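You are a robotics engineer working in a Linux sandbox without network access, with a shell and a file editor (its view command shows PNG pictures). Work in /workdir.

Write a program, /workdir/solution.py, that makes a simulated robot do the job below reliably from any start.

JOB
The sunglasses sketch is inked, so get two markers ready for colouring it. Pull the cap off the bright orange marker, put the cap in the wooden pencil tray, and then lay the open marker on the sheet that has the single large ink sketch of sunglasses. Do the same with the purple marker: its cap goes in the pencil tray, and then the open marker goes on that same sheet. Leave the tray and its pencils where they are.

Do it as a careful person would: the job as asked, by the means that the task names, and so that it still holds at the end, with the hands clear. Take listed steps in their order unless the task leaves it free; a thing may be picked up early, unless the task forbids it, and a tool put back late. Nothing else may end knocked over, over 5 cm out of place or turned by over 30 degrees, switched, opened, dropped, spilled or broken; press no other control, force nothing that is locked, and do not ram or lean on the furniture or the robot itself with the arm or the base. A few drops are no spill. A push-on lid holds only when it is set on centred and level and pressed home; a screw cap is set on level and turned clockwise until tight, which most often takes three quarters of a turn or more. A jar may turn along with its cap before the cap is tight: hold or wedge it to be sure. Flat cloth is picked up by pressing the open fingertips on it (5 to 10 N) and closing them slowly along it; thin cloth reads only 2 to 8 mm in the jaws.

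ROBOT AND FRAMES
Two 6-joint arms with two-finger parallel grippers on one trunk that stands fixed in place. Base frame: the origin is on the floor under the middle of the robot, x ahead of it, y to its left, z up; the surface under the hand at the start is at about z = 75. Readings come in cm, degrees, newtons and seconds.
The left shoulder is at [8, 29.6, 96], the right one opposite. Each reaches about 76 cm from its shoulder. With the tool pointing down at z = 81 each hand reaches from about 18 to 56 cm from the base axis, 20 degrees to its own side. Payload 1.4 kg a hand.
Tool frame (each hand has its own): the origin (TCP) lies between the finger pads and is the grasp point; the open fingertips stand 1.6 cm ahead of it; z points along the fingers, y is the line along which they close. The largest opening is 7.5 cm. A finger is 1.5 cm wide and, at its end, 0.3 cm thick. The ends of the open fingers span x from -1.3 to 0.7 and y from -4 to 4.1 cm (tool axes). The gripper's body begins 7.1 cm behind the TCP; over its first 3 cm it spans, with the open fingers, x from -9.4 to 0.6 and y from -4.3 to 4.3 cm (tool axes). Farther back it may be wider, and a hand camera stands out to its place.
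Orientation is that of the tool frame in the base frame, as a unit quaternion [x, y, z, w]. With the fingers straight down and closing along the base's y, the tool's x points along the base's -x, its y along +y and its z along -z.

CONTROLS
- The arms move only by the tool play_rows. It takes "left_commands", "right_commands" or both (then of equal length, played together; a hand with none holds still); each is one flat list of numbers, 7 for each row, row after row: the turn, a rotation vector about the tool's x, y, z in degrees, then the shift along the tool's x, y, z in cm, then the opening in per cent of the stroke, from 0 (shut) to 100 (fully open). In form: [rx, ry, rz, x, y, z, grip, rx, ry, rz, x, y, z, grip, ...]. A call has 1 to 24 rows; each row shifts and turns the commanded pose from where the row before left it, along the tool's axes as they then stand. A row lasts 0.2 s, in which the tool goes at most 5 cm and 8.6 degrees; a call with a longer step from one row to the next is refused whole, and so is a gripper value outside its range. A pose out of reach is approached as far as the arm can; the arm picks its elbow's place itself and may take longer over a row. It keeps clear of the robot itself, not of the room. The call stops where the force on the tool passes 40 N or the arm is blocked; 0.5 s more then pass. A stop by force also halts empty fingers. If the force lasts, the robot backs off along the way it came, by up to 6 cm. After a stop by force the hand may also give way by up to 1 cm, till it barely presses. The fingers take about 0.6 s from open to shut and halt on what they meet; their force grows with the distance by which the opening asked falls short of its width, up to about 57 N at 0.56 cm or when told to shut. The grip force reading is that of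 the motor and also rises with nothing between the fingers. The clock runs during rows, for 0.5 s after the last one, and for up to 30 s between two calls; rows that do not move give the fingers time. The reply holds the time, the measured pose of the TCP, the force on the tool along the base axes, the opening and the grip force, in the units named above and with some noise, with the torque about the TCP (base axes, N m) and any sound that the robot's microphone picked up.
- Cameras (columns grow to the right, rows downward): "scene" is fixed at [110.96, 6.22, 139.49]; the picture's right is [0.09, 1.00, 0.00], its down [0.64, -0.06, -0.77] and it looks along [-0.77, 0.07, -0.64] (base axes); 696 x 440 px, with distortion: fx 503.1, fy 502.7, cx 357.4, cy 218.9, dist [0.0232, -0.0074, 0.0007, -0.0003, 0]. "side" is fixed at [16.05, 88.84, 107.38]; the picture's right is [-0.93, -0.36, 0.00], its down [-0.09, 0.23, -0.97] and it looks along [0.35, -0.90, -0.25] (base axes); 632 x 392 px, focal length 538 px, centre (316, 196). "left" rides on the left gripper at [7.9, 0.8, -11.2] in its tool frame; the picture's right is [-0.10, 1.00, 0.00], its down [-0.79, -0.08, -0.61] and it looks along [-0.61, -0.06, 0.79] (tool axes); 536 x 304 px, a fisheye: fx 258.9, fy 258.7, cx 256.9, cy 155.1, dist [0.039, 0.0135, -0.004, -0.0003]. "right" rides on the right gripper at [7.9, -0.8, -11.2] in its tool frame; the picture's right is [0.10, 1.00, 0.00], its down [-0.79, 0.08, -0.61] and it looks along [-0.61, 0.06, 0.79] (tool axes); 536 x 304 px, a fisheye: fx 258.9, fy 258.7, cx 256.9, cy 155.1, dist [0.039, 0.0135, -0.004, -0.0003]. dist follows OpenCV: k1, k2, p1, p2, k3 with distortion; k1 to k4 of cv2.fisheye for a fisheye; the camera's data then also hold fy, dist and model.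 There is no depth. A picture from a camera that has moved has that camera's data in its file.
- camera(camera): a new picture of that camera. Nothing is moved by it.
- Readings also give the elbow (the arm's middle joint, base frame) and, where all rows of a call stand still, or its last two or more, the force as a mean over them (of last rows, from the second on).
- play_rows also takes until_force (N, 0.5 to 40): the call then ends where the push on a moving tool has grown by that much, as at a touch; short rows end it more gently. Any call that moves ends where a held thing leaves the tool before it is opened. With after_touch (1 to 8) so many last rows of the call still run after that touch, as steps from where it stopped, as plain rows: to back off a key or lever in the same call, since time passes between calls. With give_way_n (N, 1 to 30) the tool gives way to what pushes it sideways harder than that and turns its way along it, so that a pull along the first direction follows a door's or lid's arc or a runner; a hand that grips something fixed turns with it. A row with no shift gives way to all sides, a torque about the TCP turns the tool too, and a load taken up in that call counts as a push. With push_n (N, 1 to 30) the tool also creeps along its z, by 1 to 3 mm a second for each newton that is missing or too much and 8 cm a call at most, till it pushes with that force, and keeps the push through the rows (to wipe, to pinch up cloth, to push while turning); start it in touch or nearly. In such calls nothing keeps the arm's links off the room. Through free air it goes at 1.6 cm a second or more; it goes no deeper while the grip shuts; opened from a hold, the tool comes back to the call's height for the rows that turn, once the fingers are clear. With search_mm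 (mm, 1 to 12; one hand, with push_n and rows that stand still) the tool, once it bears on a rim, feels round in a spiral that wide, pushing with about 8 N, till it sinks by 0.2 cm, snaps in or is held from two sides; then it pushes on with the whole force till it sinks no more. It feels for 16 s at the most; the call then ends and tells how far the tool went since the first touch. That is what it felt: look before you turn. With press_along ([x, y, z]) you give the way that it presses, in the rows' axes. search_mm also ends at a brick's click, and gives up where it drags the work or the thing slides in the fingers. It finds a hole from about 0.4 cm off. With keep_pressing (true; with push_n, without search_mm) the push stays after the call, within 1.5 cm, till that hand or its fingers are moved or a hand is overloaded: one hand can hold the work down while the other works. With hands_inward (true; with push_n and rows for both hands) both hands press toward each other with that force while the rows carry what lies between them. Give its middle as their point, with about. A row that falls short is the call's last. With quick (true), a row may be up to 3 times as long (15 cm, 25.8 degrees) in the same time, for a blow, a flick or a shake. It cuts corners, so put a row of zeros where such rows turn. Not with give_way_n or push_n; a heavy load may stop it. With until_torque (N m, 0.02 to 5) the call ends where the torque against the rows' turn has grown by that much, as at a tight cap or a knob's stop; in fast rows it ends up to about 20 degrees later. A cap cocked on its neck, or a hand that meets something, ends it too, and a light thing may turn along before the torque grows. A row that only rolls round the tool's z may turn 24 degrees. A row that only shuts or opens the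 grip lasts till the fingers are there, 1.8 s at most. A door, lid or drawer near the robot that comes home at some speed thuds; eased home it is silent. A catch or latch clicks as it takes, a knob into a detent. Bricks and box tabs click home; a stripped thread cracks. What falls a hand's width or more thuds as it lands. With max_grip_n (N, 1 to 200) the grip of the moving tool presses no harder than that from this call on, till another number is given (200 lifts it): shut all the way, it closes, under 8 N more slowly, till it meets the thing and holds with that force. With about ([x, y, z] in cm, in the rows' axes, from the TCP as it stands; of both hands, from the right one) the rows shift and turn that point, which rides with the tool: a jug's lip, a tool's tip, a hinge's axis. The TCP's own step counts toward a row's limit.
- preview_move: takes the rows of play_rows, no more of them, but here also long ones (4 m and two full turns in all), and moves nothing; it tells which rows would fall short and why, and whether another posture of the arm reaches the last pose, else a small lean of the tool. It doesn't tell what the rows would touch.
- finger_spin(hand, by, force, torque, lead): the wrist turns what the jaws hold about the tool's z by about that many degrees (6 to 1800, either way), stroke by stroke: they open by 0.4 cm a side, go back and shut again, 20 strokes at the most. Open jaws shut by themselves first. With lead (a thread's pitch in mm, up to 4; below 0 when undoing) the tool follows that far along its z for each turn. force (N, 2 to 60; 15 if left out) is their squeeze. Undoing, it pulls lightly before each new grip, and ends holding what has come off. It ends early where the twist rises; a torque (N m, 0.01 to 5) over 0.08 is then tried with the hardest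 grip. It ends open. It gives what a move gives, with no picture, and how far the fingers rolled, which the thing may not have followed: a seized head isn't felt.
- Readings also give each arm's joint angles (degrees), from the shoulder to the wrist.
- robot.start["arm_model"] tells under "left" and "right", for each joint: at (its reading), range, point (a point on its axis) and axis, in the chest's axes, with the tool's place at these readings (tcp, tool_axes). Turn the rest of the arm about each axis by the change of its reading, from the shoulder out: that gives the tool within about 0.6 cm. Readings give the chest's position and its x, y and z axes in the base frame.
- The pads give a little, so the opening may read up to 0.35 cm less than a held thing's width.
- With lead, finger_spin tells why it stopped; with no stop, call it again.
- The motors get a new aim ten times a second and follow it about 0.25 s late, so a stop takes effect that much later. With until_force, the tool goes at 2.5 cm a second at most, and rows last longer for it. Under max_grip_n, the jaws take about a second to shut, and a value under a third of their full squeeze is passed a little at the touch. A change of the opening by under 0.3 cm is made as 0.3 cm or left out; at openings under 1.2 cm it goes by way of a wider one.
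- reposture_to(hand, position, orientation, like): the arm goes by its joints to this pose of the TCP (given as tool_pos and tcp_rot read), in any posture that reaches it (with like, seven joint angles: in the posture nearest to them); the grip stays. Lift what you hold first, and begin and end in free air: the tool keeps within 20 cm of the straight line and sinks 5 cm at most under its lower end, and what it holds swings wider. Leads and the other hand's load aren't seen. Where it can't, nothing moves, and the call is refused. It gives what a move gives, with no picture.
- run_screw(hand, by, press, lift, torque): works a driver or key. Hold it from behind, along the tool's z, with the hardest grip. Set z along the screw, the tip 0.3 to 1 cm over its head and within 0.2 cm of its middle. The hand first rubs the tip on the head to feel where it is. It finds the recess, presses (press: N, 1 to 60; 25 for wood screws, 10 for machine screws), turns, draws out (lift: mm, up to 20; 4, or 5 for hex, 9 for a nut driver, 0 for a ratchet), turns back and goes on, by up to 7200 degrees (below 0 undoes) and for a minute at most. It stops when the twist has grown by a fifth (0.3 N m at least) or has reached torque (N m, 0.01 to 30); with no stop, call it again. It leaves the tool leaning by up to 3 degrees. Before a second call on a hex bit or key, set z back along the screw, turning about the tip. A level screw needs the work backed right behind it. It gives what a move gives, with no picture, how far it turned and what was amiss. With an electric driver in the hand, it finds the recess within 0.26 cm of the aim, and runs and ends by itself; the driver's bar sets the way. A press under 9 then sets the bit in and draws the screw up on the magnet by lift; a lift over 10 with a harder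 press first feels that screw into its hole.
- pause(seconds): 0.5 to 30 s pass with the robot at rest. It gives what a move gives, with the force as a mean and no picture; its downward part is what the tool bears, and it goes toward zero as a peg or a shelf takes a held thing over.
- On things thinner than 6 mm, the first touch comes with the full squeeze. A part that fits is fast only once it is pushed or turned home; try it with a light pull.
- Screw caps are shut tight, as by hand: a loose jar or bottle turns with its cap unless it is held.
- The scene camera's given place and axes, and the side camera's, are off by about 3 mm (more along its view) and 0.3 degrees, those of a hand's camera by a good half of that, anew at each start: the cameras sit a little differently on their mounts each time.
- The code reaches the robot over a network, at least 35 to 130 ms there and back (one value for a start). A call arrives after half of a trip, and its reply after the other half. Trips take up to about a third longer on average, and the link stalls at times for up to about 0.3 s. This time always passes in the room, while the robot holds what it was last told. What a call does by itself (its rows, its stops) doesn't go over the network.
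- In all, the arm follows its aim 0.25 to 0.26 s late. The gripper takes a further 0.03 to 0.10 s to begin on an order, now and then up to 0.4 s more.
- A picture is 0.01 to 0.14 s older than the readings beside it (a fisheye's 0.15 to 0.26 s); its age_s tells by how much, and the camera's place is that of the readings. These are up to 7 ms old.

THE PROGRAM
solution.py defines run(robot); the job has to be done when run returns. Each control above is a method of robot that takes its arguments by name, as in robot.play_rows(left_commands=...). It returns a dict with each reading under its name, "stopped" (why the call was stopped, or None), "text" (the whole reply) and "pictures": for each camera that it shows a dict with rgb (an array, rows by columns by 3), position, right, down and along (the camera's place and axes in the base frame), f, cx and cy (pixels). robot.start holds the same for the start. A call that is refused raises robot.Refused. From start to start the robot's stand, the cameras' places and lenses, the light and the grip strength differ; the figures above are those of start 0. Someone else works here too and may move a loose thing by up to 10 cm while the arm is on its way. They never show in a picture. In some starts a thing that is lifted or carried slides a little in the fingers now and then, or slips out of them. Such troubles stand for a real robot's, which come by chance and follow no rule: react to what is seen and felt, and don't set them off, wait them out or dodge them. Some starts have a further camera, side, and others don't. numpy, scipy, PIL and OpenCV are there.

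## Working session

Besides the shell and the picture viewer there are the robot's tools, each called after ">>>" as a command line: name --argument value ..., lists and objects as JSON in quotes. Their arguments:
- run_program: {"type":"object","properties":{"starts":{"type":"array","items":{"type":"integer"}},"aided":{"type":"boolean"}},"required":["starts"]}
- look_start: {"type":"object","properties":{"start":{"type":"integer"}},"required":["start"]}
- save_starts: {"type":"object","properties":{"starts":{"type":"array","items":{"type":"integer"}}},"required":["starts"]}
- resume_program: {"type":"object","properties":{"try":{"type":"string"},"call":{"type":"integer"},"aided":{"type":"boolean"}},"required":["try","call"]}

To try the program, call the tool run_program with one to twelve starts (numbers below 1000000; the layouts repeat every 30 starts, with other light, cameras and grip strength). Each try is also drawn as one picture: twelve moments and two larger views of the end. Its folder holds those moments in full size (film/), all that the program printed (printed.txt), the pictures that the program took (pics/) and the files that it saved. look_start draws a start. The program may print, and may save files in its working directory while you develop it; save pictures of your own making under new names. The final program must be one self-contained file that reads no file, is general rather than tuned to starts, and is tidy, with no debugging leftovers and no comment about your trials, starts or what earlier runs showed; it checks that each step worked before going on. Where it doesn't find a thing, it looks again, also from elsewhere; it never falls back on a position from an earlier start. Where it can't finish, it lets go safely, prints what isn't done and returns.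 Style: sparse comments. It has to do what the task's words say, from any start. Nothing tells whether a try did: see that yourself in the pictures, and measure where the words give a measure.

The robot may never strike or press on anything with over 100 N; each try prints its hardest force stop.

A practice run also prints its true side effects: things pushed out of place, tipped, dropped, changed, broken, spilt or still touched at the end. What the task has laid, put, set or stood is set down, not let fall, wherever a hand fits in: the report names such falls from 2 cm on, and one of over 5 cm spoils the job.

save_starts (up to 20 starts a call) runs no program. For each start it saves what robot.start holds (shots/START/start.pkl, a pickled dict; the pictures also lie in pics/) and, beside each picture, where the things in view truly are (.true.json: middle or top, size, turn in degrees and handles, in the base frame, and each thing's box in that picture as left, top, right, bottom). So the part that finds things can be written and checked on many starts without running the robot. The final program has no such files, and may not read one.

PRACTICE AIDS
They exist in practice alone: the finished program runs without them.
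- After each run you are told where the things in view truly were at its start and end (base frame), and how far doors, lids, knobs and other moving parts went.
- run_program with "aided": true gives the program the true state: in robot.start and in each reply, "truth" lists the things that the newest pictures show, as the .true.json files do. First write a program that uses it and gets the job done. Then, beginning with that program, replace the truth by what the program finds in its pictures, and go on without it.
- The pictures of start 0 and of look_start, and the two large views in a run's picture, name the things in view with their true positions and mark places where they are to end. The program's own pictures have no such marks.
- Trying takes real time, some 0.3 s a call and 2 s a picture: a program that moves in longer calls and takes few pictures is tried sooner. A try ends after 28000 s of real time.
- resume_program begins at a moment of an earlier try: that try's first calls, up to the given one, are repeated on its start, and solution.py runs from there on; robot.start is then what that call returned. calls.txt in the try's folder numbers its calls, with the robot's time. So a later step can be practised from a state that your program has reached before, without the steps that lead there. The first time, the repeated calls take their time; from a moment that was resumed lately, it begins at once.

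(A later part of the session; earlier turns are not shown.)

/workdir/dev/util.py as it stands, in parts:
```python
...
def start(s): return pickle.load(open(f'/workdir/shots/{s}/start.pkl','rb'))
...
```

```bash
cd /workdir; cat > dev/mot.py <<'EOF'
import numpy as np, re, pickle
from scipy.spatial.transform import Rotation as Rot
DOWN=np.diag([-1.,1,-1])
def frame(heading,roll=0,pitch=0):
    return Rot.from_euler('z',heading,degrees=True).as_matrix()@DOWN@Rot.from_euler('XY',[roll,pitch],degrees=True).as_matrix()
class Rig:
    def __init__(s,robot):
        s.robot=robot; s.r=robot.start; s.n=0
        s.cmd={h:s.pose(h) for h in('left','right')}; s.grip={h:(100. if s.r[h+'_width']>7 else (0. if s.r[h+'_grasp_force']>10 else s.r[h+'_width']/.075)) for h in s.cmd}
    def pose(s,h): return np.array(s.r[h+'_tool_pos']),Rot.from_quat(s.r[h+'_tcp_rot']).as_matrix()
    def show(s,tag):
        r=s.r
        print(tag,r['time_s'],*[f"| {r[h+'_tool_pos']} F{r[h+'_ft_force']} w{r[h+'_width']} g{r[h+'_grasp_force']} q{np.round(r[h+'_joint angles']).astype(int)[[0,1,3,4,5,6]].tolist()}" for h in('left','right')],r['stopped'],[ (k,r[k]) for k in r if 'sound' in k or 'heard' in k or 'short' in k])
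    def move(s,step=3.,turn=7.,grip={},hold=0,opts={},**goal):
        n=1;D={}
        for h,(p,R) in goal.items():
            p0,R0=s.cmd[h]; D[h]=(np.asarray(p,float)-p0,Rot.from_matrix(R0.T@R).as_rotvec(degrees=True))
            n=max(n,int(np.ceil(np.linalg.norm(D[h][0])/step)),int(np.ceil(np.linalg.norm(D[h][1])/turn)))
        n=min(n,24-hold); a={};path={}
        for h,(d,w) in D.items():
            s.grip[h]=grip.get(h,s.grip[h]); p,R=s.cmd[h]; rows=[];path[h]=[(p,R)]
            for i in range(n):
                rows+=[*(w/n),*(R.T@d/n),s.grip[h]]; p=p+d/n; R=R@Rot.from_rotvec(w/n,degrees=True).as_matrix(); path[h].append((p,R))
            rows+=[0,0,0,0,0,0,s.grip[h]]*hold
            a[h+'_commands']=[float(v) for v in rows]
        s.r=s.robot.play_rows(**a,**opts)
        for h,(d,w) in D.items():
            if s.r['stopped']:
                p0,R0=s.cmd[h]; t=np.clip((s.pose(h)[0]-p0)@d/max(d@d,1e-6),0,1)
                s.cmd[h]=(p0+t*d,R0@Rot.from_rotvec(w*t,degrees=True).as_matrix())
            else: s.cmd[h]=path[h][-1]
        return s.r
    def settle(s,h,p,R,n=3,**k):
        s.move(**{h:(p,R)},**k)
        for i in range(n):
            e=p-s.pose(h)[0]
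            if np.linalg.norm(e)<.15 or np.linalg.norm(e)>2.5: break
            s.move(**{h:(s.cmd[h][0]+e,s.cmd[h][1])})
    def shot(s,cams,tag):
        out={}
        for c in cams.split():
            r=s.robot.camera(camera=c); out[c]=r['pictures'][c]; out['truth']=out.get('truth',[])+r.get('truth',[])
        out['r']={k:v for k,v in s.r.items() if k not in('pictures','text')}
        s.n+=1; pickle.dump(out,open(f's{s.n:02d}_{tag}.pkl','wb'))
        return {t['name']:t for t in out['truth'] if 'centre' in t}
EOF
cat > solution.py <<'EOF'
import sys; sys.path.insert(0,'/workdir/dev')
from mot import *
def run(robot):
    g=Rig(robot); T={t['name']:t for t in robot.start['truth'] if 'centre' in t}
    X=np.array([1.,0,0]); Z=np.array([0,0,1.])
    for k,(name,sg) in enumerate((('carrot orange marker',1),('grape purple marker',-1))):
        c=np.array(T[name]['centre']); s0=5.5 if sg>0 else 6.5
        p=c+sg*(s0-7.5)*X; p[2]=76.8
        g.move(right=(np.array([30,-24,90.]),frame(0)),left=(p+10*Z,frame(0)),grip={'left':100,'right':100}); g.shot('left','high')
        g.settle('left',p+2.5*Z,frame(0),grip={'left':60}); g.shot('left','low'); g.show('low')
        g.move(left=(g.cmd['left'][0]-4.5*Z,frame(0)),step=.4,opts=dict(until_force=5)); g.show('touch')
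        g.move(left=(g.cmd['left'][0]+.3*Z,frame(0))); g.show('ease')
        g.move(left=g.cmd['left'],grip={'left':0}); g.show('shut'); print(g.shot('left','shut').get(name))
        g.move(left=(p+4*Z,frame(0))); g.show('lift')
        m=np.array([42,9,80.5]); RL=frame(0,40); RR=frame(0,-40)
        pl=m+sg*(s0-10)*X-RL[:,2]*.9
        g.settle('left',pl,RL); g.show('present'); t=g.shot('left scene','present'); print(t.get(name),t.get(name+' cap'))
        cap=np.array(t[name+' cap']['centre'])
        pr=cap+X*(0 if sg>0 else -1.0)-RR[:,2]*.8
        g.settle('right',pr-RR[:,2]*7,RR); g.show('r7'); g.shot('right','r7')
        g.settle('right',pr-RR[:,2]*3,RR); g.show('r3'); g.shot('right','r3')
        g.settle('right',pr,RR,step=1,grip={'right':55}); g.show('r0'); g.shot('right left scene side','r0')
        g.move(right=g.cmd['right'],grip={'right':0}); g.show('rshut'); t=g.shot('right left','rshut'); print(t.get(name),t.get(name+' cap'))
        for i in range(8):
            g.move(right=(g.cmd['right'][0]+sg*X*.5,RR),left=(g.cmd['left'][0]-sg*X*.5,RL),step=.25); g.show('pull')
        t=g.shot('right left scene','pulled'); print(t.get(name),t.get(name+' cap'))
        tr=np.array(T['pencil tray']['centre'])+[3.5*sg,1.05,0]; tr[2]=81.5
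        g.settle('right',tr,frame(0)); g.show('tray'); t=g.shot('right','tray'); print(t.get(name+' cap'))
        g.move(right=(g.cmd['right'][0]-5*Z,frame(0)),step=.3,opts=dict(until_force=4)); g.show('touch'); t=g.shot('right','traytouch'); print(t.get(name+' cap'))
        g.move(right=g.cmd['right'],grip={'right':30}); g.show('open')
        g.move(right=(tr+5*Z,frame(0))); g.move(right=g.cmd['right'],grip={'right':100}); t=g.shot('right','trayafter'); print(t.get(name+' cap'))
        sh=np.array(T['sunglasses sketch']['centre'])+[-2*sg,3*sg,0]; sh[2]=80.5
        g.settle('left',sh,frame(0)); g.show('sheet'); t=g.shot('left','sheet'); print(t.get(name))
        g.move(left=(g.cmd['left'][0]-5.5*Z,frame(0)),step=.3,opts=dict(until_force=4)); g.show('touch')
        g.move(left=g.cmd['left'],grip={'left':35}); g.show('open')
        g.move(left=(sh+6*Z,frame(0))); g.move(left=g.cmd['left'],grip={'left':100}); t=g.shot('left scene','sheetafter'); print(t.get(name))
EOF
```

```text
(no output)
```

>>> run_program --starts '[2]' --aided true

```text
start 2: the program ran to its end; ended at 97 s after 122 calls; force stops 0; side effects: none; picture: runs/004_start2/film.png
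truly, at the start (base frame, cm): carrot orange marker middle [46.5, 11.0, 75.8], turned -90.0 degrees; pencil tray top [43.0, -13.0, 75.4], turned -90.0 degrees; sunglasses sketch middle [43.0, 30.0, 75.0], its own corners [[25.6, 33.2, 75.0], [35.5, 14.0, 75.0], [60.4, 26.8, 75.0], [50.5, 46.0, 75.0]], 100% lying open; grape purple marker middle [32.5, 2.0, 75.8], turned -90.0 degrees; white 2H pencil middle [42.7, -15.1, 75.7], turned 90.0 degrees; red 2B pencil middle [42.9, -13.0, 75.7], turned 90.0 degrees; pencil tray middle [43.0, -13.0, 75.8], turned -90.0 degrees; green HB pencil middle [43.1, -10.9, 75.7], turned 90.0 degrees; grape purple marker cap middle [26.1, 2.0, 75.8], turned -90.0 degrees; carrot orange marker cap middle [52.9, 11.0, 75.8], turned -90.0 degrees; black felt pen cap middle [63.6, -26.2, 75.7], turned -120.0 degrees
truly, at the end (base frame, cm): carrot orange marker middle [46.5, 11.0, 75.8], turned -90.0 degrees; pencil tray top [43.0, -13.0, 75.4], turned -90.0 degrees; sunglasses sketch middle [43.0, 30.0, 75.0], its own corners [[25.6, 33.2, 75.0], [35.5, 14.0, 75.0], [60.4, 26.9, 75.0], [50.5, 46.0, 75.0]], 100% lying open; grape purple marker middle [44.0, 27.0, 75.8], turned -88.0 degrees; grape purple marker cap middle [37.6, 26.8, 75.8], turned -88.0 degrees; white 2H pencil middle [42.7, -15.1, 75.7], turned 90.0 degrees; pencil tray middle [43.0, -13.0, 75.8], turned -90.0 degrees; red 2B pencil middle [42.9, -13.0, 75.7], turned 90.0 degrees; green HB pencil middle [43.1, -10.9, 75.7], turned 90.0 degrees; carrot orange marker cap middle [52.9, 11.0, 75.8], turned -90.0 degrees; black felt pen cap middle [63.6, -26.2, 75.7], turned -120.0 degrees; blank sheet middle [63.4, 53.2, 75.0], its own corners [[60.4, 70.6, 75.0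], [45.8, 54.7, 75.0], [66.3, 35.8, 75.0], [81.0, 51.7, 75.0]], 100% lying open; eraser middle [58.0, -41.0, 75.6], turned -20.0 degrees; black felt pen middle [78.1, 8.4, 75.5], turned -49.0 degrees; caliper slide middle [57.7, -51.7, 75.3], slid to 0.0 (shut 0.0, open 15.0); ruler roller middle [75.5, -15.8, 75.9], turned to 0.1 degrees (shut 0.0, open 360.0)
truly, parts that move: caliper slide slides from 0 (shut) to 150 (open) mm: 0 at the start, 0 to 0 on the way, 0 at the end; ruler roller turns from 0 (shut) to 360 (open) degrees: 0.1 at the start, 0.1 to 0.1 on the way, 0.1 at the end
[12, 54, 73, 42, 52, 15] | [29.0, 1.99, 81.37] F[4.0, 1.5, -2.3] w0.0 g29.8 q[38, 28, 121, 6, 60, 45] None []
pull 79.7 | [49.32, 9.23, 81.56] F[-6.4, 0.0, 0.8] w1.4 g52.0 q[12, 55, 71, 43, 52, 15] | [28.48, 2.0, 81.35] F[2.4, 1.5, -1.8] w0.0 g29.9 q[39, 28, 122, 5, 61, 46] None []
{'name': 'grape purple marker', 'centre': [48.1, 8.4, 80.8], 'size': [1.5, 1.5, 15.0], 'yaw': -91.0, 'tilt': 90, 'foot_top_z': [79.7, 81.9]} {'name': 'grape purple marker cap', 'centre': [41.8, 8.4, 80.8], 'size': [1.5, 1.5, 3.9], 'yaw': -91.0, 'tilt': 90, 'foot_top_z': [79.7, 81.9]}
tray 82.1 | [49.32, 9.23, 81.57] F[-5.6, 0.3, 0.9] w1.4 g52.3 q[12, 55, 71, 43, 52, 15] | [34.85, -18.12, 83.15] F[-1.7, 0.8, 0.2] w0.0 g30.0 q[20, 26, 107, 48, 92, 21] None []
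{'name': 'grape purple marker cap', 'centre': [41.8, 8.4, 80.8], 'size': [1.5, 1.5, 3.9], 'yaw': -91.0, 'tilt': 90, 'foot_top_z': [79.7, 81.9]}
touch 86.1 | [49.33, 9.23, 81.57] F[-5.3, -0.8, 0.8] w1.4 g52.1 q[12, 55, 71, 43, 52, 15] | [35.18, -18.17, 78.48] F[0.0, 0.5, 1.8] w0.0 g30.1 q[20, 32, 110, 38, 92, 21] None []
{'name': 'grape purple marker cap', 'centre': [41.8, 8.4, 80.8], 'size': [1.5, 1.5, 3.9], 'yaw': -91.0, 'tilt': 90, 'foot_top_z': [79.7, 81.9]}
open 87.1 | [49.33, 9.23, 81.57] F[-5.4, 0.4, 0.2] w1.4 g52.7 q[12, 55, 71, 43, 52, 15] | [35.07, -18.2, 78.36] F[0.4, 0.9, 0.6] w2.18 g0.1 q[20, 32, 110, 38, 92, 21] None []
{'name': 'grape purple marker cap', 'centre': [41.8, 8.4, 80.8], 'size': [1.5, 1.5, 3.9], 'yaw': -91.0, 'tilt': 90, 'foot_top_z': [79.7, 81.9]}
sheet 93.0 | [44.97, 27.02, 80.48] F[-0.2, -1.8, -1.4] w1.4 g52.0 q[4, 44, 84, 52, 90, 4] | [35.04, -18.12, 87.6] F[2.7, 0.6, -0.4] w7.49 g0.0 q[20, 24, 100, 58, 92, 21] None []
{'name': 'grape purple marker', 'centre': [43.9, 26.8, 79.4], 'size': [1.5, 1.5, 15.0], 'yaw': -88.0, 'tilt': 89, 'foot_top_z': [78.5, 80.3]}
touch 93.8 | [44.97, 26.99, 80.5] F[0.4, -0.9, -0.2] w1.4 g52.4 q[4, 44, 84, 52, 90, 4] | [35.04, -18.15, 87.57] F[0.1, 0.4, -0.1] w7.49 g0.1 q[20, 24, 100, 58, 92, 21] stopped in row 1 (left hand): the force on the tool changed by as much as was asked; the commanded pose now lies on the row's line, as far along as the tool got []
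open 94.7 | [44.97, 27.0, 80.5] F[1.9, -1.0, 1.3] w2.61 g0.0 q[4, 44, 84, 52, 90, 4] | [35.04, -18.15, 87.57] F[-0.5, -0.3, 0.0] w7.49 g0.1 q[20, 24, 100, 58, 92, 21] None []
{'name': 'grape purple marker', 'centre': [44.0, 27.0, 75.8], 'size': [1.5, 1.5, 15.0], 'yaw': -88.0, 'tilt': 90, 'foot_top_z': [75.0, 76.6]}
```

```bash
cd /workdir; grep -v '^pull' runs/004_start2/printed.txt | cut -c1-250 | sed -n '1,13p;25,38p'
```

```text
low 5.6 | [44.08, 11.1, 79.08] F[-7.3, 3.6, -0.7] w4.49 g0.1 q[24, 53, 71, 56, 90, 24] | [30.16, -23.94, 89.9] F[4.0, 0.9, 0.4] w7.49 g0.0 q[12, 7, 116, 57, 90, 12] None []
touch 7.4 | [44.55, 11.02, 78.26] F[-0.4, 0.3, 0.2] w4.49 g0.0 q[24, 54, 71, 54, 90, 24] | [30.14, -23.91, 89.89] F[0.3, -0.2, -0.6] w7.49 g0.1 q[12, 7, 116, 57, 90, 12] stopped in row 6 (left hand): the force on the tool changed by as much as was as
ease 8.2 | [44.49, 11.08, 78.39] F[0.2, 0.6, -1.3] w4.49 g0.1 q[24, 54, 71, 55, 90, 24] | [30.14, -23.91, 89.89] F[1.0, 0.8, 0.1] w7.49 g0.1 q[12, 7, 116, 57, 90, 12] None []
shut 9.3 | [44.61, 10.95, 78.38] F[5.1, -2.3, -0.9] w0.0 g35.6 q[24, 54, 71, 54, 90, 24] | [30.14, -23.91, 89.89] F[0.3, 0.2, -0.2] w7.49 g0.1 q[12, 7, 116, 57, 90, 12] None []
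{'name': 'carrot orange marker', 'centre': [46.5, 11.0, 75.8], 'size': [1.5, 1.5, 15.0], 'yaw': -90.0, 'tilt': 90, 'foot_top_z': [75.0, 76.5]}
lift 10.2 | [44.4, 11.07, 80.38] F[-5.4, 1.8, -0.8] w0.0 g35.8 q[24, 52, 70, 58, 90, 24] | [30.14, -23.91, 89.89] F[-0.6, 0.3, 0.8] w7.49 g0.1 q[12, 7, 116, 57, 90, 12] None []
present 14.3 | [37.34, 9.7, 81.08] F[4.3, -0.2, -0.1] w0.0 g35.4 q[15, 33, 112, 22, 52, 20] | [30.14, -23.91, 89.89] F[0.2, 1.0, -0.3] w7.49 g0.0 q[12, 7, 116, 57, 90, 12] None []
{'name': 'carrot orange marker', 'centre': [46.5, 11.0, 75.8], 'size': [1.5, 1.5, 15.0], 'yaw': -90.0, 'tilt': 90, 'foot_top_z': [75.0, 76.5]} {'name': 'carrot orange marker cap', 'centre': [52.9, 11.0, 75.8], 'size': [1.5, 1.5, 3.9], 'yaw': -90.0, '
r7 20.1 | [37.34, 9.7, 81.08] F[2.7, -0.2, -1.6] w0.0 g35.5 q[15, 34, 112, 22, 52, 20] | [51.65, 4.31, 81.87] F[0.8, 0.3, -1.3] w7.49 g0.1 q[26, 83, 14, 65, 57, 32] None []
r3 21.2 | [37.34, 9.69, 81.08] F[3.3, -1.2, -1.3] w0.0 g35.3 q[15, 34, 112, 22, 52, 20] | [48.24, 1.99, 79.95] F[10.1, 5.0, -2.6] w7.49 g0.1 q[25, 62, 60, 40, 57, 31] None []
r0 22.5 | [37.34, 9.7, 81.08] F[3.9, -0.6, -1.3] w0.0 g35.8 q[15, 34, 112, 22, 52, 20] | [48.08, 3.89, 78.52] F[-11.5, -5.5, 2.4] w4.1 g0.0 q[27, 65, 58, 37, 57, 33] None []
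rshut 23.9 | [37.34, 9.7, 81.08] F[2.9, -0.4, -0.7] w0.0 g35.5 q[15, 34, 112, 22, 52, 20] | [48.38, 4.01, 78.54] F[1.9, 0.5, 0.6] w0.0 g30.3 q[27, 65, 59, 36, 57, 33] None []
{'name': 'carrot orange marker', 'centre': [46.5, 11.0, 75.8], 'size': [1.5, 1.5, 15.0], 'yaw': -90.0, 'tilt': 90, 'foot_top_z': [75.0, 76.5]} {'name': 'carrot orange marker cap', 'centre': [52.9, 11.0, 75.8], 'size': [1.5, 1.5, 3.9], 'yaw': -90.0, '
{'name': 'carrot orange marker', 'centre': [46.5, 11.0, 75.8], 'size': [1.5, 1.5, 15.0], 'yaw': -90.0, 'tilt': 90, 'foot_top_z': [75.0, 76.5]}
low 56.0 | [33.57, 1.91, 79.38] F[-2.7, 2.0, -0.4] w4.49 g0.2 q[41, 42, 90, 47, 90, 41] | [25.56, -29.92, 91.97] F[1.9, 1.9, 1.0] w7.49 g0.2 q[2, -5, 123, 62, 92, 2] None []
touch 58.6 | [33.82, 1.69, 76.78] F[-1.2, 0.5, 0.6] w4.49 g0.0 q[41, 46, 91, 42, 90, 41] | [25.59, -29.89, 91.95] F[-0.5, 1.8, 0.1] w7.49 g0.1 q[2, -5, 123, 62, 92, 2] stopped in row 10 (left hand): the force on the tool changed by as much as was ask
ease 59.4 | [33.57, 1.93, 76.92] F[0.6, -1.1, -1.9] w4.49 g0.0 q[41, 46, 90, 43, 90, 41] | [25.59, -29.9, 91.95] F[-1.5, -0.2, 0.1] w7.49 g0.1 q[2, -5, 123, 62, 92, 2] None []
shut 60.4 | [33.59, 1.93, 76.9] F[-1.1, 0.8, 0.2] w1.4 g52.1 q[41, 46, 90, 43, 90, 42] | [25.59, -29.89, 91.95] F[0.1, 0.5, -0.4] w7.49 g0.0 q[2, -5, 123, 62, 92, 2] None []
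{'name': 'grape purple marker', 'centre': [32.5, 1.5, 75.8], 'size': [1.5, 1.5, 15.0], 'yaw': -88.0, 'tilt': 90, 'foot_top_z': [75.0, 76.6]}
lift 61.4 | [33.49, 2.0, 80.04] F[0.7, 0.8, -2.3] w1.4 g52.1 q[41, 43, 88, 50, 90, 42] | [25.59, -29.89, 91.95] F[-0.1, 0.7, 0.3] w7.49 g0.0 q[2, -5, 123, 62, 92, 2] None []
present 65.4 | [45.38, 9.58, 80.88] F[5.0, -0.7, -0.8] w1.4 g52.6 q[13, 48, 87, 34, 52, 16] | [25.59, -29.9, 91.95] F[-0.3, 0.4, -0.4] w7.49 g0.0 q[2, -5, 123, 62, 92, 2] None []
{'name': 'grape purple marker', 'centre': [44.3, 8.9, 80.1], 'size': [1.5, 1.5, 15.0], 'yaw': -90.0, 'tilt': 90, 'foot_top_z': [79.0, 81.2]} {'name': 'grape purple marker cap', 'centre': [37.9, 8.9, 80.2], 'size': [1.5, 1.5, 3.9], 'yaw': -90.0, 'tilt
r7 68.2 | [45.38, 9.59, 80.86] F[3.0, -0.4, -0.7] w1.4 g52.1 q[13, 48, 87, 34, 52, 16] | [32.61, -2.62, 87.0] F[-6.9, -2.4, 0.8] w7.49 g0.0 q[29, 21, 115, 23, 58, 36] None []
r3 69.2 | [45.38, 9.58, 80.86] F[3.3, 0.5, -0.7] w1.4 g51.8 q[13, 48, 87, 34, 52, 16] | [32.36, -0.11, 84.13] F[-2.9, -2.4, 1.3] w7.49 g0.2 q[32, 27, 115, 16, 58, 39] None []
r0 70.4 | [45.37, 9.57, 80.86] F[2.8, -0.6, -0.7] w1.4 g52.2 q[13, 48, 87, 34, 52, 16] | [32.37, 1.72, 81.82] F[-3.1, -2.7, 1.4] w4.1 g0.0 q[35, 32, 114, 11, 60, 42] None []
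rshut 71.8 | [45.37, 9.57, 80.86] F[3.6, -0.9, 0.3] w1.4 g52.2 q[13, 48, 87, 34, 52, 16] | [32.39, 1.77, 81.67] F[-2.7, -1.6, -0.2] w0.0 g30.2 q[35, 32, 114, 11, 60, 42] None []
{'name': 'grape purple marker', 'centre': [44.3, 8.9, 80.1], 'size': [1.5, 1.5, 15.0], 'yaw': -90.0, 'tilt': 90, 'foot_top_z': [79.0, 81.2]} {'name': 'grape purple marker cap', 'centre': [37.9, 8.9, 80.2], 'size': [1.5, 1.5, 3.9], 'yaw': -90.0, 'tilt
```

View /workdir/runs/004_start2/film.png

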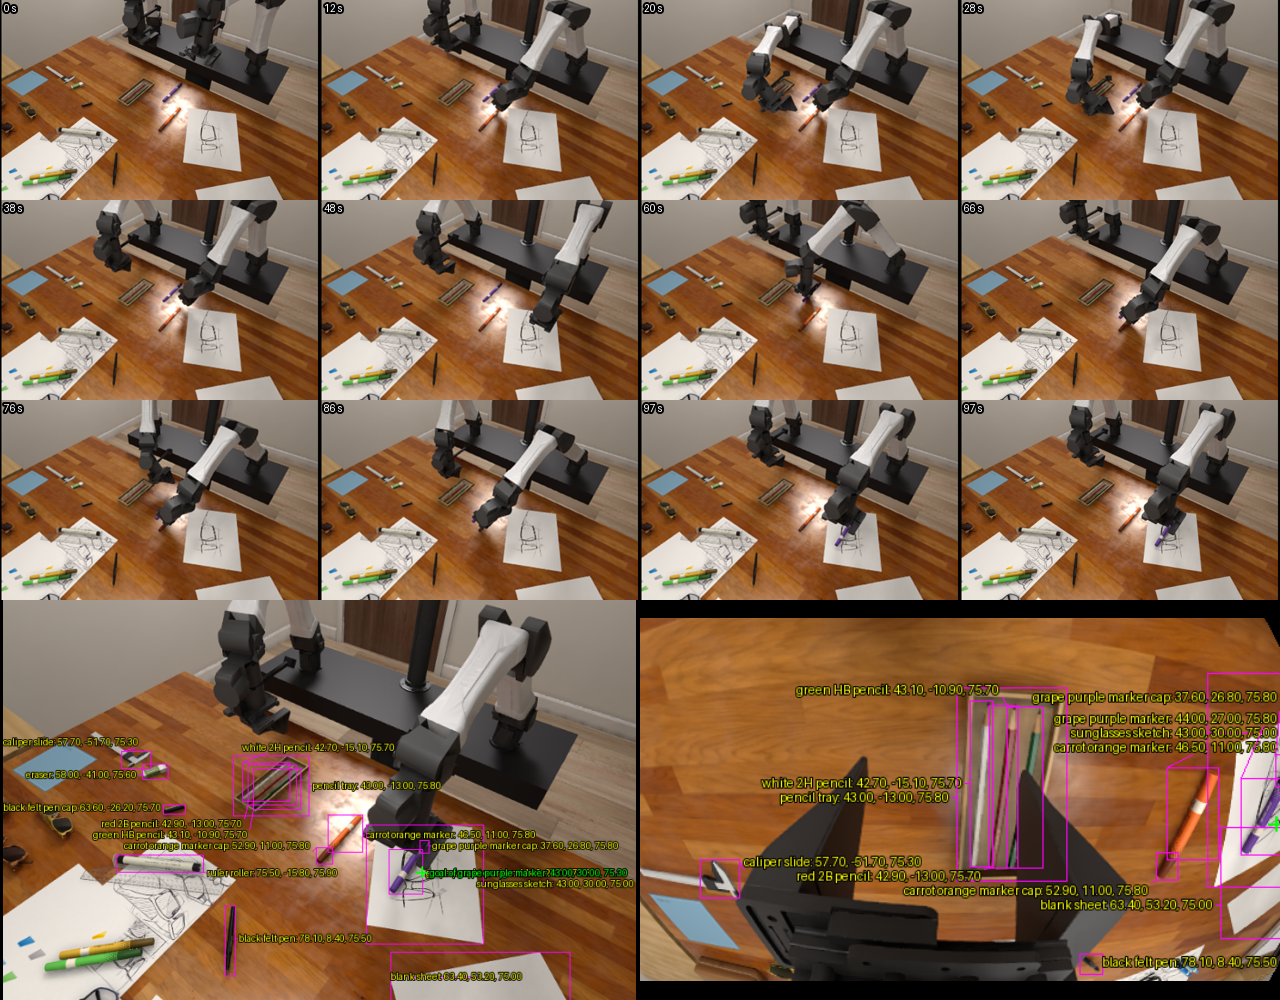

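```bash
cd /workdir; python3 - <<'EOF'
s=open('dev/mot.py').read()
s=s.replace("""            else: s.cmd[h]=path[h][-1]
""","""            else: s.cmd[h]=path[h][-1]
            if np.linalg.norm(s.cmd[h][0]-s.pose(h)[0])>3.5: print('RESYNC',s.r['text'][-300:]); s.cmd[h]=s.pose(h)
""")
s=s.replace("    def shot(","""    def land(s,h,z):
        Z=np.array([0,0,1.]); p,R=s.cmd[h]
        s.move(**{h:(np.array([p[0],p[1],z]),R)},step=.8); L=[]
        for i in range(14):
            z0=s.pose(h)[0][2]; s.move(**{h:(s.cmd[h][0]-.35*Z,R)}); L.append((round(float(s.cmd[h][0][2]),2),float(s.pose(h)[0][2]),s.r[h+'_ft_force'][2]))
            if len(L)>2 and L[-3][1]-L[-1][1]<.2: break
        print('land',L)
        p=s.cmd[h][0].copy(); p[2]=s.pose(h)[0][2]; s.move(**{h:(p,R)})
    def shot(""")
open('dev/mot.py','w').write(s)
s=open('solution.py').read()
s=s.replace("g.move(left=(g.cmd['left'][0]-4.5*Z,frame(0)),step=.4,opts=dict(until_force=5))","g.land('left',77)")
s=s.replace("        g.move(left=(g.cmd['left'][0]+.3*Z,frame(0))); g.show('ease')\n","")
s=s.replace("g.move(right=(g.cmd['right'][0]-5*Z,frame(0)),step=.3,opts=dict(until_force=4))","g.land('right',78.2)")
s=s.replace("g.move(left=(g.cmd['left'][0]-5.5*Z,frame(0)),step=.3,opts=dict(until_force=4))","g.land('left',77.3)")
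s=s.replace("[42,9,80.5]","[36,3,80.5]").replace("range(8)","range(6)")
s=s.replace("print(t.get(name),t.get(name+' cap'))","pt(t,name)").replace("print(t.get(name+' cap'))","pt(t,name)").replace("print(t.get(name))","pt(t,name)").replace("print(g.shot('left','shut').get(name))","pt(g.shot('left','shut'),name)")
s+="""
def pt(t,name):
    print('   ',[(t[n]['centre'],t[n]['yaw'],t[n]['tilt']) if n in t else None for n in (name,name+' cap')])
"""
open('solution.py','w').write(s)
EOF
```

```text
(no output)
```

>>> run_program --starts '[2]' --aided true

```text
start 2: the program ran to its end; ended at 119 s after 157 calls; force stops 0; side effects: none; picture: runs/005_start2/film.png
truly, at the start (base frame, cm): carrot orange marker middle [46.5, 11.0, 75.8], turned -90.0 degrees; pencil tray top [43.0, -13.0, 75.4], turned -90.0 degrees; sunglasses sketch middle [43.0, 30.0, 75.0], its own corners [[25.6, 33.2, 75.0], [35.5, 14.0, 75.0], [60.4, 26.8, 75.0], [50.5, 46.0, 75.0]], 100% lying open; grape purple marker middle [32.5, 2.0, 75.8], turned -90.0 degrees; white 2H pencil middle [42.7, -15.1, 75.7], turned 90.0 degrees; red 2B pencil middle [42.9, -13.0, 75.7], turned 90.0 degrees; pencil tray middle [43.0, -13.0, 75.8], turned -90.0 degrees; green HB pencil middle [43.1, -10.9, 75.7], turned 90.0 degrees; grape purple marker cap middle [26.1, 2.0, 75.8], turned -90.0 degrees; carrot orange marker cap middle [52.9, 11.0, 75.8], turned -90.0 degrees; black felt pen cap middle [63.6, -26.2, 75.7], turned -120.0 degrees
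truly, at the end (base frame, cm): carrot orange marker middle [43.9, 33.2, 75.8], turned -88.0 degrees; pencil tray top [42.9, -13.4, 75.4], turned -91.0 degrees; sunglasses sketch middle [44.1, 30.2, 75.0], its own corners [[26.8, 33.8, 75.0], [36.3, 14.4, 75.0], [61.4, 26.7, 75.0], [51.9, 46.1, 75.0]], 100% lying open; grape purple marker middle [44.2, 26.8, 75.8], turned -88.0 degrees; red 2B pencil middle [42.7, -14.0, 75.7], turned 85.0 degrees; pencil tray middle [42.9, -13.4, 75.8], turned -91.0 degrees; green HB pencil middle [43.1, -10.4, 75.7], turned 89.0 degrees; white 2H pencil middle [42.6, -15.4, 75.7], turned 89.0 degrees; grape purple marker cap middle [37.8, 26.6, 75.8], turned -88.0 degrees; carrot orange marker cap middle [50.2, 33.4, 75.8], turned -88.0 degrees; black felt pen cap middle [63.6, -26.2, 75.7], turned -120.0 degrees; blank sheet middle [63.4, 53.2, 75.0], its own corners [[60.4, 70.6, 75.0], [45.8, 54.7, 75.0], [66.3, 35.8, 75.0], [81.0, 51.7, 75.0]], 100% lying open; eraser middle [58.0, -41.0, 75.6], turned -20.0 degrees; ruler roller middle [75.5, -15.8, 75.9], turned to 0.1 degrees (shut 0.0, open 360.0); rolling ruler middle [77.3, -14.8, 76.0], turned -61.0 degrees; black felt pen middle [78.1, 8.4, 75.5], turned -49.0 degrees
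truly, parts that move: caliper slide slides from 0 (shut) to 150 (open) mm: 0 at the start, 0 to 0 on the way, 0 at the end; ruler roller turns from 0 (shut) to 360 (open) degrees: 0.1 at the start, 0.1 to 0.1 on the way, 0.1 at the end
, 30, 121, -2, 58, 44] None []
pull 90.2 | [39.6, 3.58, 80.83] F[-6.7, 0.6, 0.1] w1.44 g52.1 q[23, 41, 98, 25, 55, 27] | [30.6, 3.01, 81.6] F[5.8, 1.5, 0.3] w1.25 g52.0 q[38, 29, 122, -3, 59, 45] None []
pull 91.2 | [39.67, 3.51, 80.81] F[-8.3, -0.9, 0.3] w1.44 g52.0 q[23, 42, 97, 27, 54, 27] | [30.6, 3.05, 81.72] F[6.7, 1.5, -0.3] w1.21 g51.7 q[38, 28, 123, -4, 60, 46] None []
pull 92.2 | [39.72, 3.57, 80.81] F[-11.5, 1.3, 1.4] w1.44 g51.9 q[23, 43, 96, 28, 54, 26] | [30.59, 3.1, 81.87] F[7.5, 2.1, -1.6] w1.21 g52.0 q[38, 28, 124, -5, 61, 47] None []
pull 93.1 | [39.89, 3.56, 80.67] F[-14.8, 1.5, 0.7] w1.44 g51.6 q[23, 44, 94, 30, 54, 26] | [30.65, 3.15, 81.93] F[7.5, 2.2, -0.3] w1.21 g52.4 q[38, 27, 125, -7, 62, 48] None []
    [([38.3, 2.8, 80.1], -88.0, 87), ([31.9, 2.9, 80.5], -89.0, 87)]
tray 95.5 | [42.97, 2.88, 81.87] F[-0.2, -0.5, 0.2] w1.44 g52.1 q[22, 44, 92, 26, 53, 27] | [37.68, -9.77, 81.89] F[0.2, 0.3, -0.7] w0.0 g30.4 q[26, 36, 95, 46, 83, 28] stopped in row 7 (right hand): the held thing left the tool; the commanded pose is now the measured one []
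    [([41.6, 2.1, 81.2], -90.0, 94), ([35.2, 1.7, 80.8], -90.0, 94)]
land [(77.85, 78.78, 2.4), (77.5, 78.43, 1.4), (77.15, 78.06, 1.4), (76.8, 78.0, 2.8), (76.45, 77.96, 4.9)]
touch 101.5 | [42.96, 2.87, 81.86] F[-0.4, 0.5, -0.1] w1.44 g52.1 q[22, 44, 92, 26, 54, 27] | [37.44, -9.9, 78.17] F[0.8, 0.9, -2.5] w0.0 g30.4 q[26, 40, 98, 40, 83, 28] None []
    [([41.6, 2.1, 81.2], -90.0, 94), ([35.2, 1.7, 80.8], -90.0, 94)]
open 102.5 | [42.97, 2.88, 81.86] F[-0.5, 0.2, 0.5] w1.44 g52.0 q[22, 44, 92, 26, 54, 27] | [37.46, -9.86, 78.14] F[0.0, -0.7, 0.0] w2.18 g0.0 q[26, 40, 98, 40, 83, 28] None []
    [([41.6, 2.1, 81.2], -90.0, 94), ([35.2, 1.7, 80.8], -90.0, 94)]
sheet 109.6 | [44.63, 27.06, 80.33] F[5.3, -1.6, -2.6] w1.44 g51.9 q[4, 44, 86, 51, 89, 4] | [39.14, -12.04, 86.72] F[-1.3, 0.1, -1.2] w7.49 g0.0 q[25, 36, 83, 61, 88, 26] None []
    [([43.4, 26.8, 79.3], -88.0, 95), ([37.0, 26.6, 78.8], -88.0, 95)]
land [(76.95, 77.54, 2.4), (76.6, 77.53, 3.6), (76.25, 77.39, 4.9)]
touch 114.2 | [45.19, 27.02, 77.42] F[4.4, -1.4, -0.2] w1.44 g52.6 q[4, 47, 87, 45, 89, 4] | [39.14, -12.04, 86.72] F[-1.3, 0.1, -1.8] w7.49 g0.0 q[25, 36, 83, 61, 88, 26] None []
open 115.6 | [45.21, 26.97, 77.39] F[1.5, -0.3, -0.8] w2.61 g0.1 q[4, 47, 87, 45, 89, 4] | [39.14, -12.04, 86.72] F[-1.2, -0.5, -1.2] w7.49 g0.0 q[25, 36, 83, 61, 88, 26] None []
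    [([44.2, 26.8, 75.8], -88.0, 90), ([37.8, 26.6, 75.8], -88.0, 90)]
```

```bash
cd /workdir; cut -c1-230 runs/005_start2/printed.txt | sed -n '2p;7,22p;42,50p'; cat > dev/sheet.py <<'EOF'
import sys,pickle,cv2,numpy as np,glob
run=sys.argv[1]; ims=[]
for a in sys.argv[2:]:
    n,c=a.split(':'); f=glob.glob(f'/workdir/runs/{run}*/s{int(n):02d}_*.pkl')[0]
    im=pickle.load(open(f,'rb'))[{'l':'left','r':'right','s':'scene','d':'side'}[c]]['rgb'][:,:,::-1].copy()
    im=cv2.resize(im,(670,380),interpolation=cv2.INTER_CUBIC); cv2.putText(im,f.split('/')[-1]+c,(5,15),0,.5,(0,255,255),1); ims.append(im)
if len(ims)%2: ims.append(ims[0]*0)
cv2.imwrite('/workdir/view/a.png',np.vstack([np.hstack(ims[i:i+2]) for i in range(0,len(ims),2)]))
EOF
ls runs/005_start2/*.pkl | xargs -n1 basename | tr '\n' ' '; python3 dev/sheet.py 005 6:r 7:r 8:l 7:d 20:r 21:r 22:l 22:r
```

```text
land [(76.65, 77.31, 1.8), (76.3, 77.0, 2.0), (75.95, 76.66, 2.5), (75.6, 76.65, 3.1), (75.25, 76.63, 5.0)]
present 17.7 | [31.72, 3.38, 81.52] F[2.7, -1.1, -0.3] w1.44 g52.0 q[28, 27, 123, 8, 56, 35] | [30.16, -23.94, 89.9] F[2.1, 1.9, 0.5] w7.49 g0.0 q[12, 7, 116, 57, 90, 12] None []
    [([33.5, 2.6, 81.0], -88.0, 91), ([39.9, 2.7, 80.8], -88.0, 91)]
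r7 21.0 | [31.72, 3.37, 81.52] F[1.2, -0.3, -0.1] w1.44 g52.0 q[28, 27, 123, 8, 56, 35] | [39.93, -2.33, 86.71] F[-4.4, -2.0, -0.1] w7.49 g0.0 q[24, 34, 96, 31, 55, 30] None []
r3 22.8 | [31.72, 3.37, 81.52] F[1.1, 0.1, 0.0] w1.44 g51.9 q[28, 27, 123, 8, 56, 35] | [39.87, 0.28, 83.58] F[-3.4, -2.8, 3.2] w7.49 g0.0 q[27, 39, 96, 23, 55, 34] None []
r0 24.7 | [31.72, 3.37, 81.52] F[2.5, -0.2, 0.5] w1.44 g52.2 q[28, 27, 123, 8, 56, 35] | [39.91, 2.2, 81.46] F[-4.0, -2.6, 1.4] w4.1 g0.0 q[29, 44, 94, 20, 56, 36] None []
rshut 26.1 | [31.71, 3.38, 81.51] F[1.6, -1.2, -0.8] w1.44 g51.3 q[28, 27, 123, 8, 56, 35] | [40.09, 2.49, 81.59] F[-1.5, -0.2, 0.6] w1.25 g51.9 q[29, 44, 94, 19, 55, 36] None []
    [([33.5, 2.6, 80.9], -89.0, 93), ([39.8, 2.5, 80.6], -89.0, 93)]
pull 27.2 | [31.51, 3.37, 81.37] F[4.2, -1.0, -2.2] w1.44 g51.8 q[28, 27, 124, 7, 56, 35] | [40.11, 2.37, 81.45] F[-5.3, -1.6, 0.6] w1.25 g52.0 q[29, 44, 93, 20, 55, 36] None []
pull 28.2 | [31.38, 3.5, 81.34] F[4.5, -0.6, -2.9] w1.44 g51.8 q[28, 26, 125, 6, 56, 35] | [40.1, 2.46, 81.41] F[-7.6, -2.3, 2.3] w1.25 g51.5 q[29, 45, 91, 23, 55, 35] None []
pull 29.1 | [31.26, 3.62, 81.37] F[6.4, 0.2, -3.5] w1.44 g51.9 q[28, 25, 127, 5, 57, 36] | [40.06, 2.5, 81.43] F[-7.3, -1.9, 1.3] w1.21 g52.3 q[29, 46, 90, 24, 54, 34] None []
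pull 30.1 | [31.13, 3.69, 81.39] F[7.6, 0.0, -2.0] w1.44 g52.1 q[28, 25, 128, 3, 57, 36] | [39.99, 2.52, 81.39] F[-8.4, -2.5, 2.2] w1.21 g51.4 q[29, 47, 88, 26, 54, 34] None []
pull 31.1 | [31.03, 3.79, 81.34] F[7.5, 0.1, -2.9] w1.44 g52.3 q[29, 24, 129, 2, 58, 37] | [39.99, 2.51, 81.26] F[-11.7, -2.6, 2.6] w1.21 g52.2 q[29, 48, 87, 28, 53, 34] None []
pull 32.0 | [31.03, 3.7, 81.33] F[8.2, 0.2, -2.7] w1.44 g51.9 q[29, 23, 130, 1, 59, 38] | [40.03, 2.42, 81.26] F[-11.2, -2.5, 2.1] w1.21 g51.6 q[29, 49, 85, 30, 53, 33] None []
    [([33.1, 3.0, 80.8], -89.0, 93), ([39.4, 2.8, 80.4], -89.0, 94)]
tray 35.4 | [28.66, 3.43, 81.1] F[0.0, 0.3, -0.5] w1.44 g51.9 q[31, 23, 131, 3, 57, 37] | [46.58, -12.07, 81.5] F[-0.6, 0.2, 1.7] w0.0 g30.1 q[21, 54, 63, 62, 88, 22] None []
    [([30.4, 2.4, 80.3], -89.0, 103), ([36.5, 1.3, 78.8], -89.0, 103)]
r7 82.0 | [39.48, 3.56, 81.13] F[-2.1, -0.7, -0.4] w1.44 g52.3 q[23, 39, 102, 21, 55, 29] | [30.74, -2.22, 86.6] F[3.1, -0.7, 1.2] w7.49 g0.2 q[30, 18, 123, 15, 56, 38] None []
r3 83.9 | [39.48, 3.56, 81.13] F[-3.2, 0.1, 1.0] w1.44 g51.9 q[23, 39, 102, 21, 55, 29] | [30.76, 0.39, 83.51] F[-2.7, -2.4, 1.6] w7.49 g0.1 q[34, 25, 121, 7, 57, 42] None []
r0 85.8 | [39.48, 3.56, 81.13] F[-3.2, 0.6, -0.9] w1.44 g51.9 q[23, 39, 102, 21, 55, 29] | [30.71, 2.31, 81.17] F[-2.3, -2.1, 2.7] w4.1 g0.1 q[36, 31, 120, 2, 58, 45] None []
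rshut 87.2 | [39.49, 3.6, 81.1] F[-2.5, 0.9, -1.6] w1.44 g51.8 q[23, 39, 102, 21, 55, 28] | [30.91, 2.79, 81.39] F[-2.6, -0.9, 1.8] w1.29 g52.0 q[37, 31, 120, 1, 58, 44] None []
    [([38.1, 2.8, 80.5], -91.0, 92), ([31.7, 2.8, 80.3], -91.0, 92)]
pull 88.3 | [39.53, 3.66, 81.03] F[-5.2, 0.8, -1.4] w1.44 g52.2 q[23, 40, 101, 22, 55, 27] | [30.83, 2.97, 81.41] F[3.8, 2.2, 0.0] w1.29 g51.9 q[37, 31, 120, 0, 58, 44] None []
pull 89.3 | [39.54, 3.64, 80.95] F[-9.9, 0.4, -0.2] w1.44 g52.1 q[23, 40, 100, 24, 55, 27] | [30.64, 3.01, 81.53] F[4.8, 2.5, 0.2] w1.25 g52.2 q[37, 30, 121, -2, 58, 44] None []
pull 90.2 | [39.6, 3.58, 80.83] F[-6.7, 0.6, 0.1] w1.44 g52.1 q[23, 41, 98, 25, 55, 27] | [30.6, 3.01, 81.6] F[5.8, 1.5, 0.3] w1.25 g52.0 q[38, 29, 122, -3, 59, 45] None []
pull 91.2 | [39.67, 3.51, 80.81] F[-8.3, -0.9, 0.3] w1.44 g52.0 q[23, 42, 97, 27, 54, 27] | [30.6, 3.05, 81.72] F[6.7, 1.5, -0.3] w1.21 g51.7 q[38, 28, 123, -4, 60, 46] None []
s01_high.pkl s02_low.pkl s03_shut.pkl s04_present.pkl s05_r7.pkl s06_r3.pkl s07_r0.pkl s08_rshut.pkl s09_pulled.pkl s10_tray.pkl s11_traytouch.pkl s12_trayafter.pkl s13_sheet.pkl s14_sheetafter.pkl s15_high.pkl s16_low.pkl s17_shut.pkl s18_present.pkl s19_r7.pkl s20_r3.pkl s21_r0.pkl s22_rshut.pkl s23_pulled.pkl s24_tray.pkl s25_traytouch.pkl s26_trayafter.pkl s27_sheet.pkl s28_sheetafter.pkl 
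```

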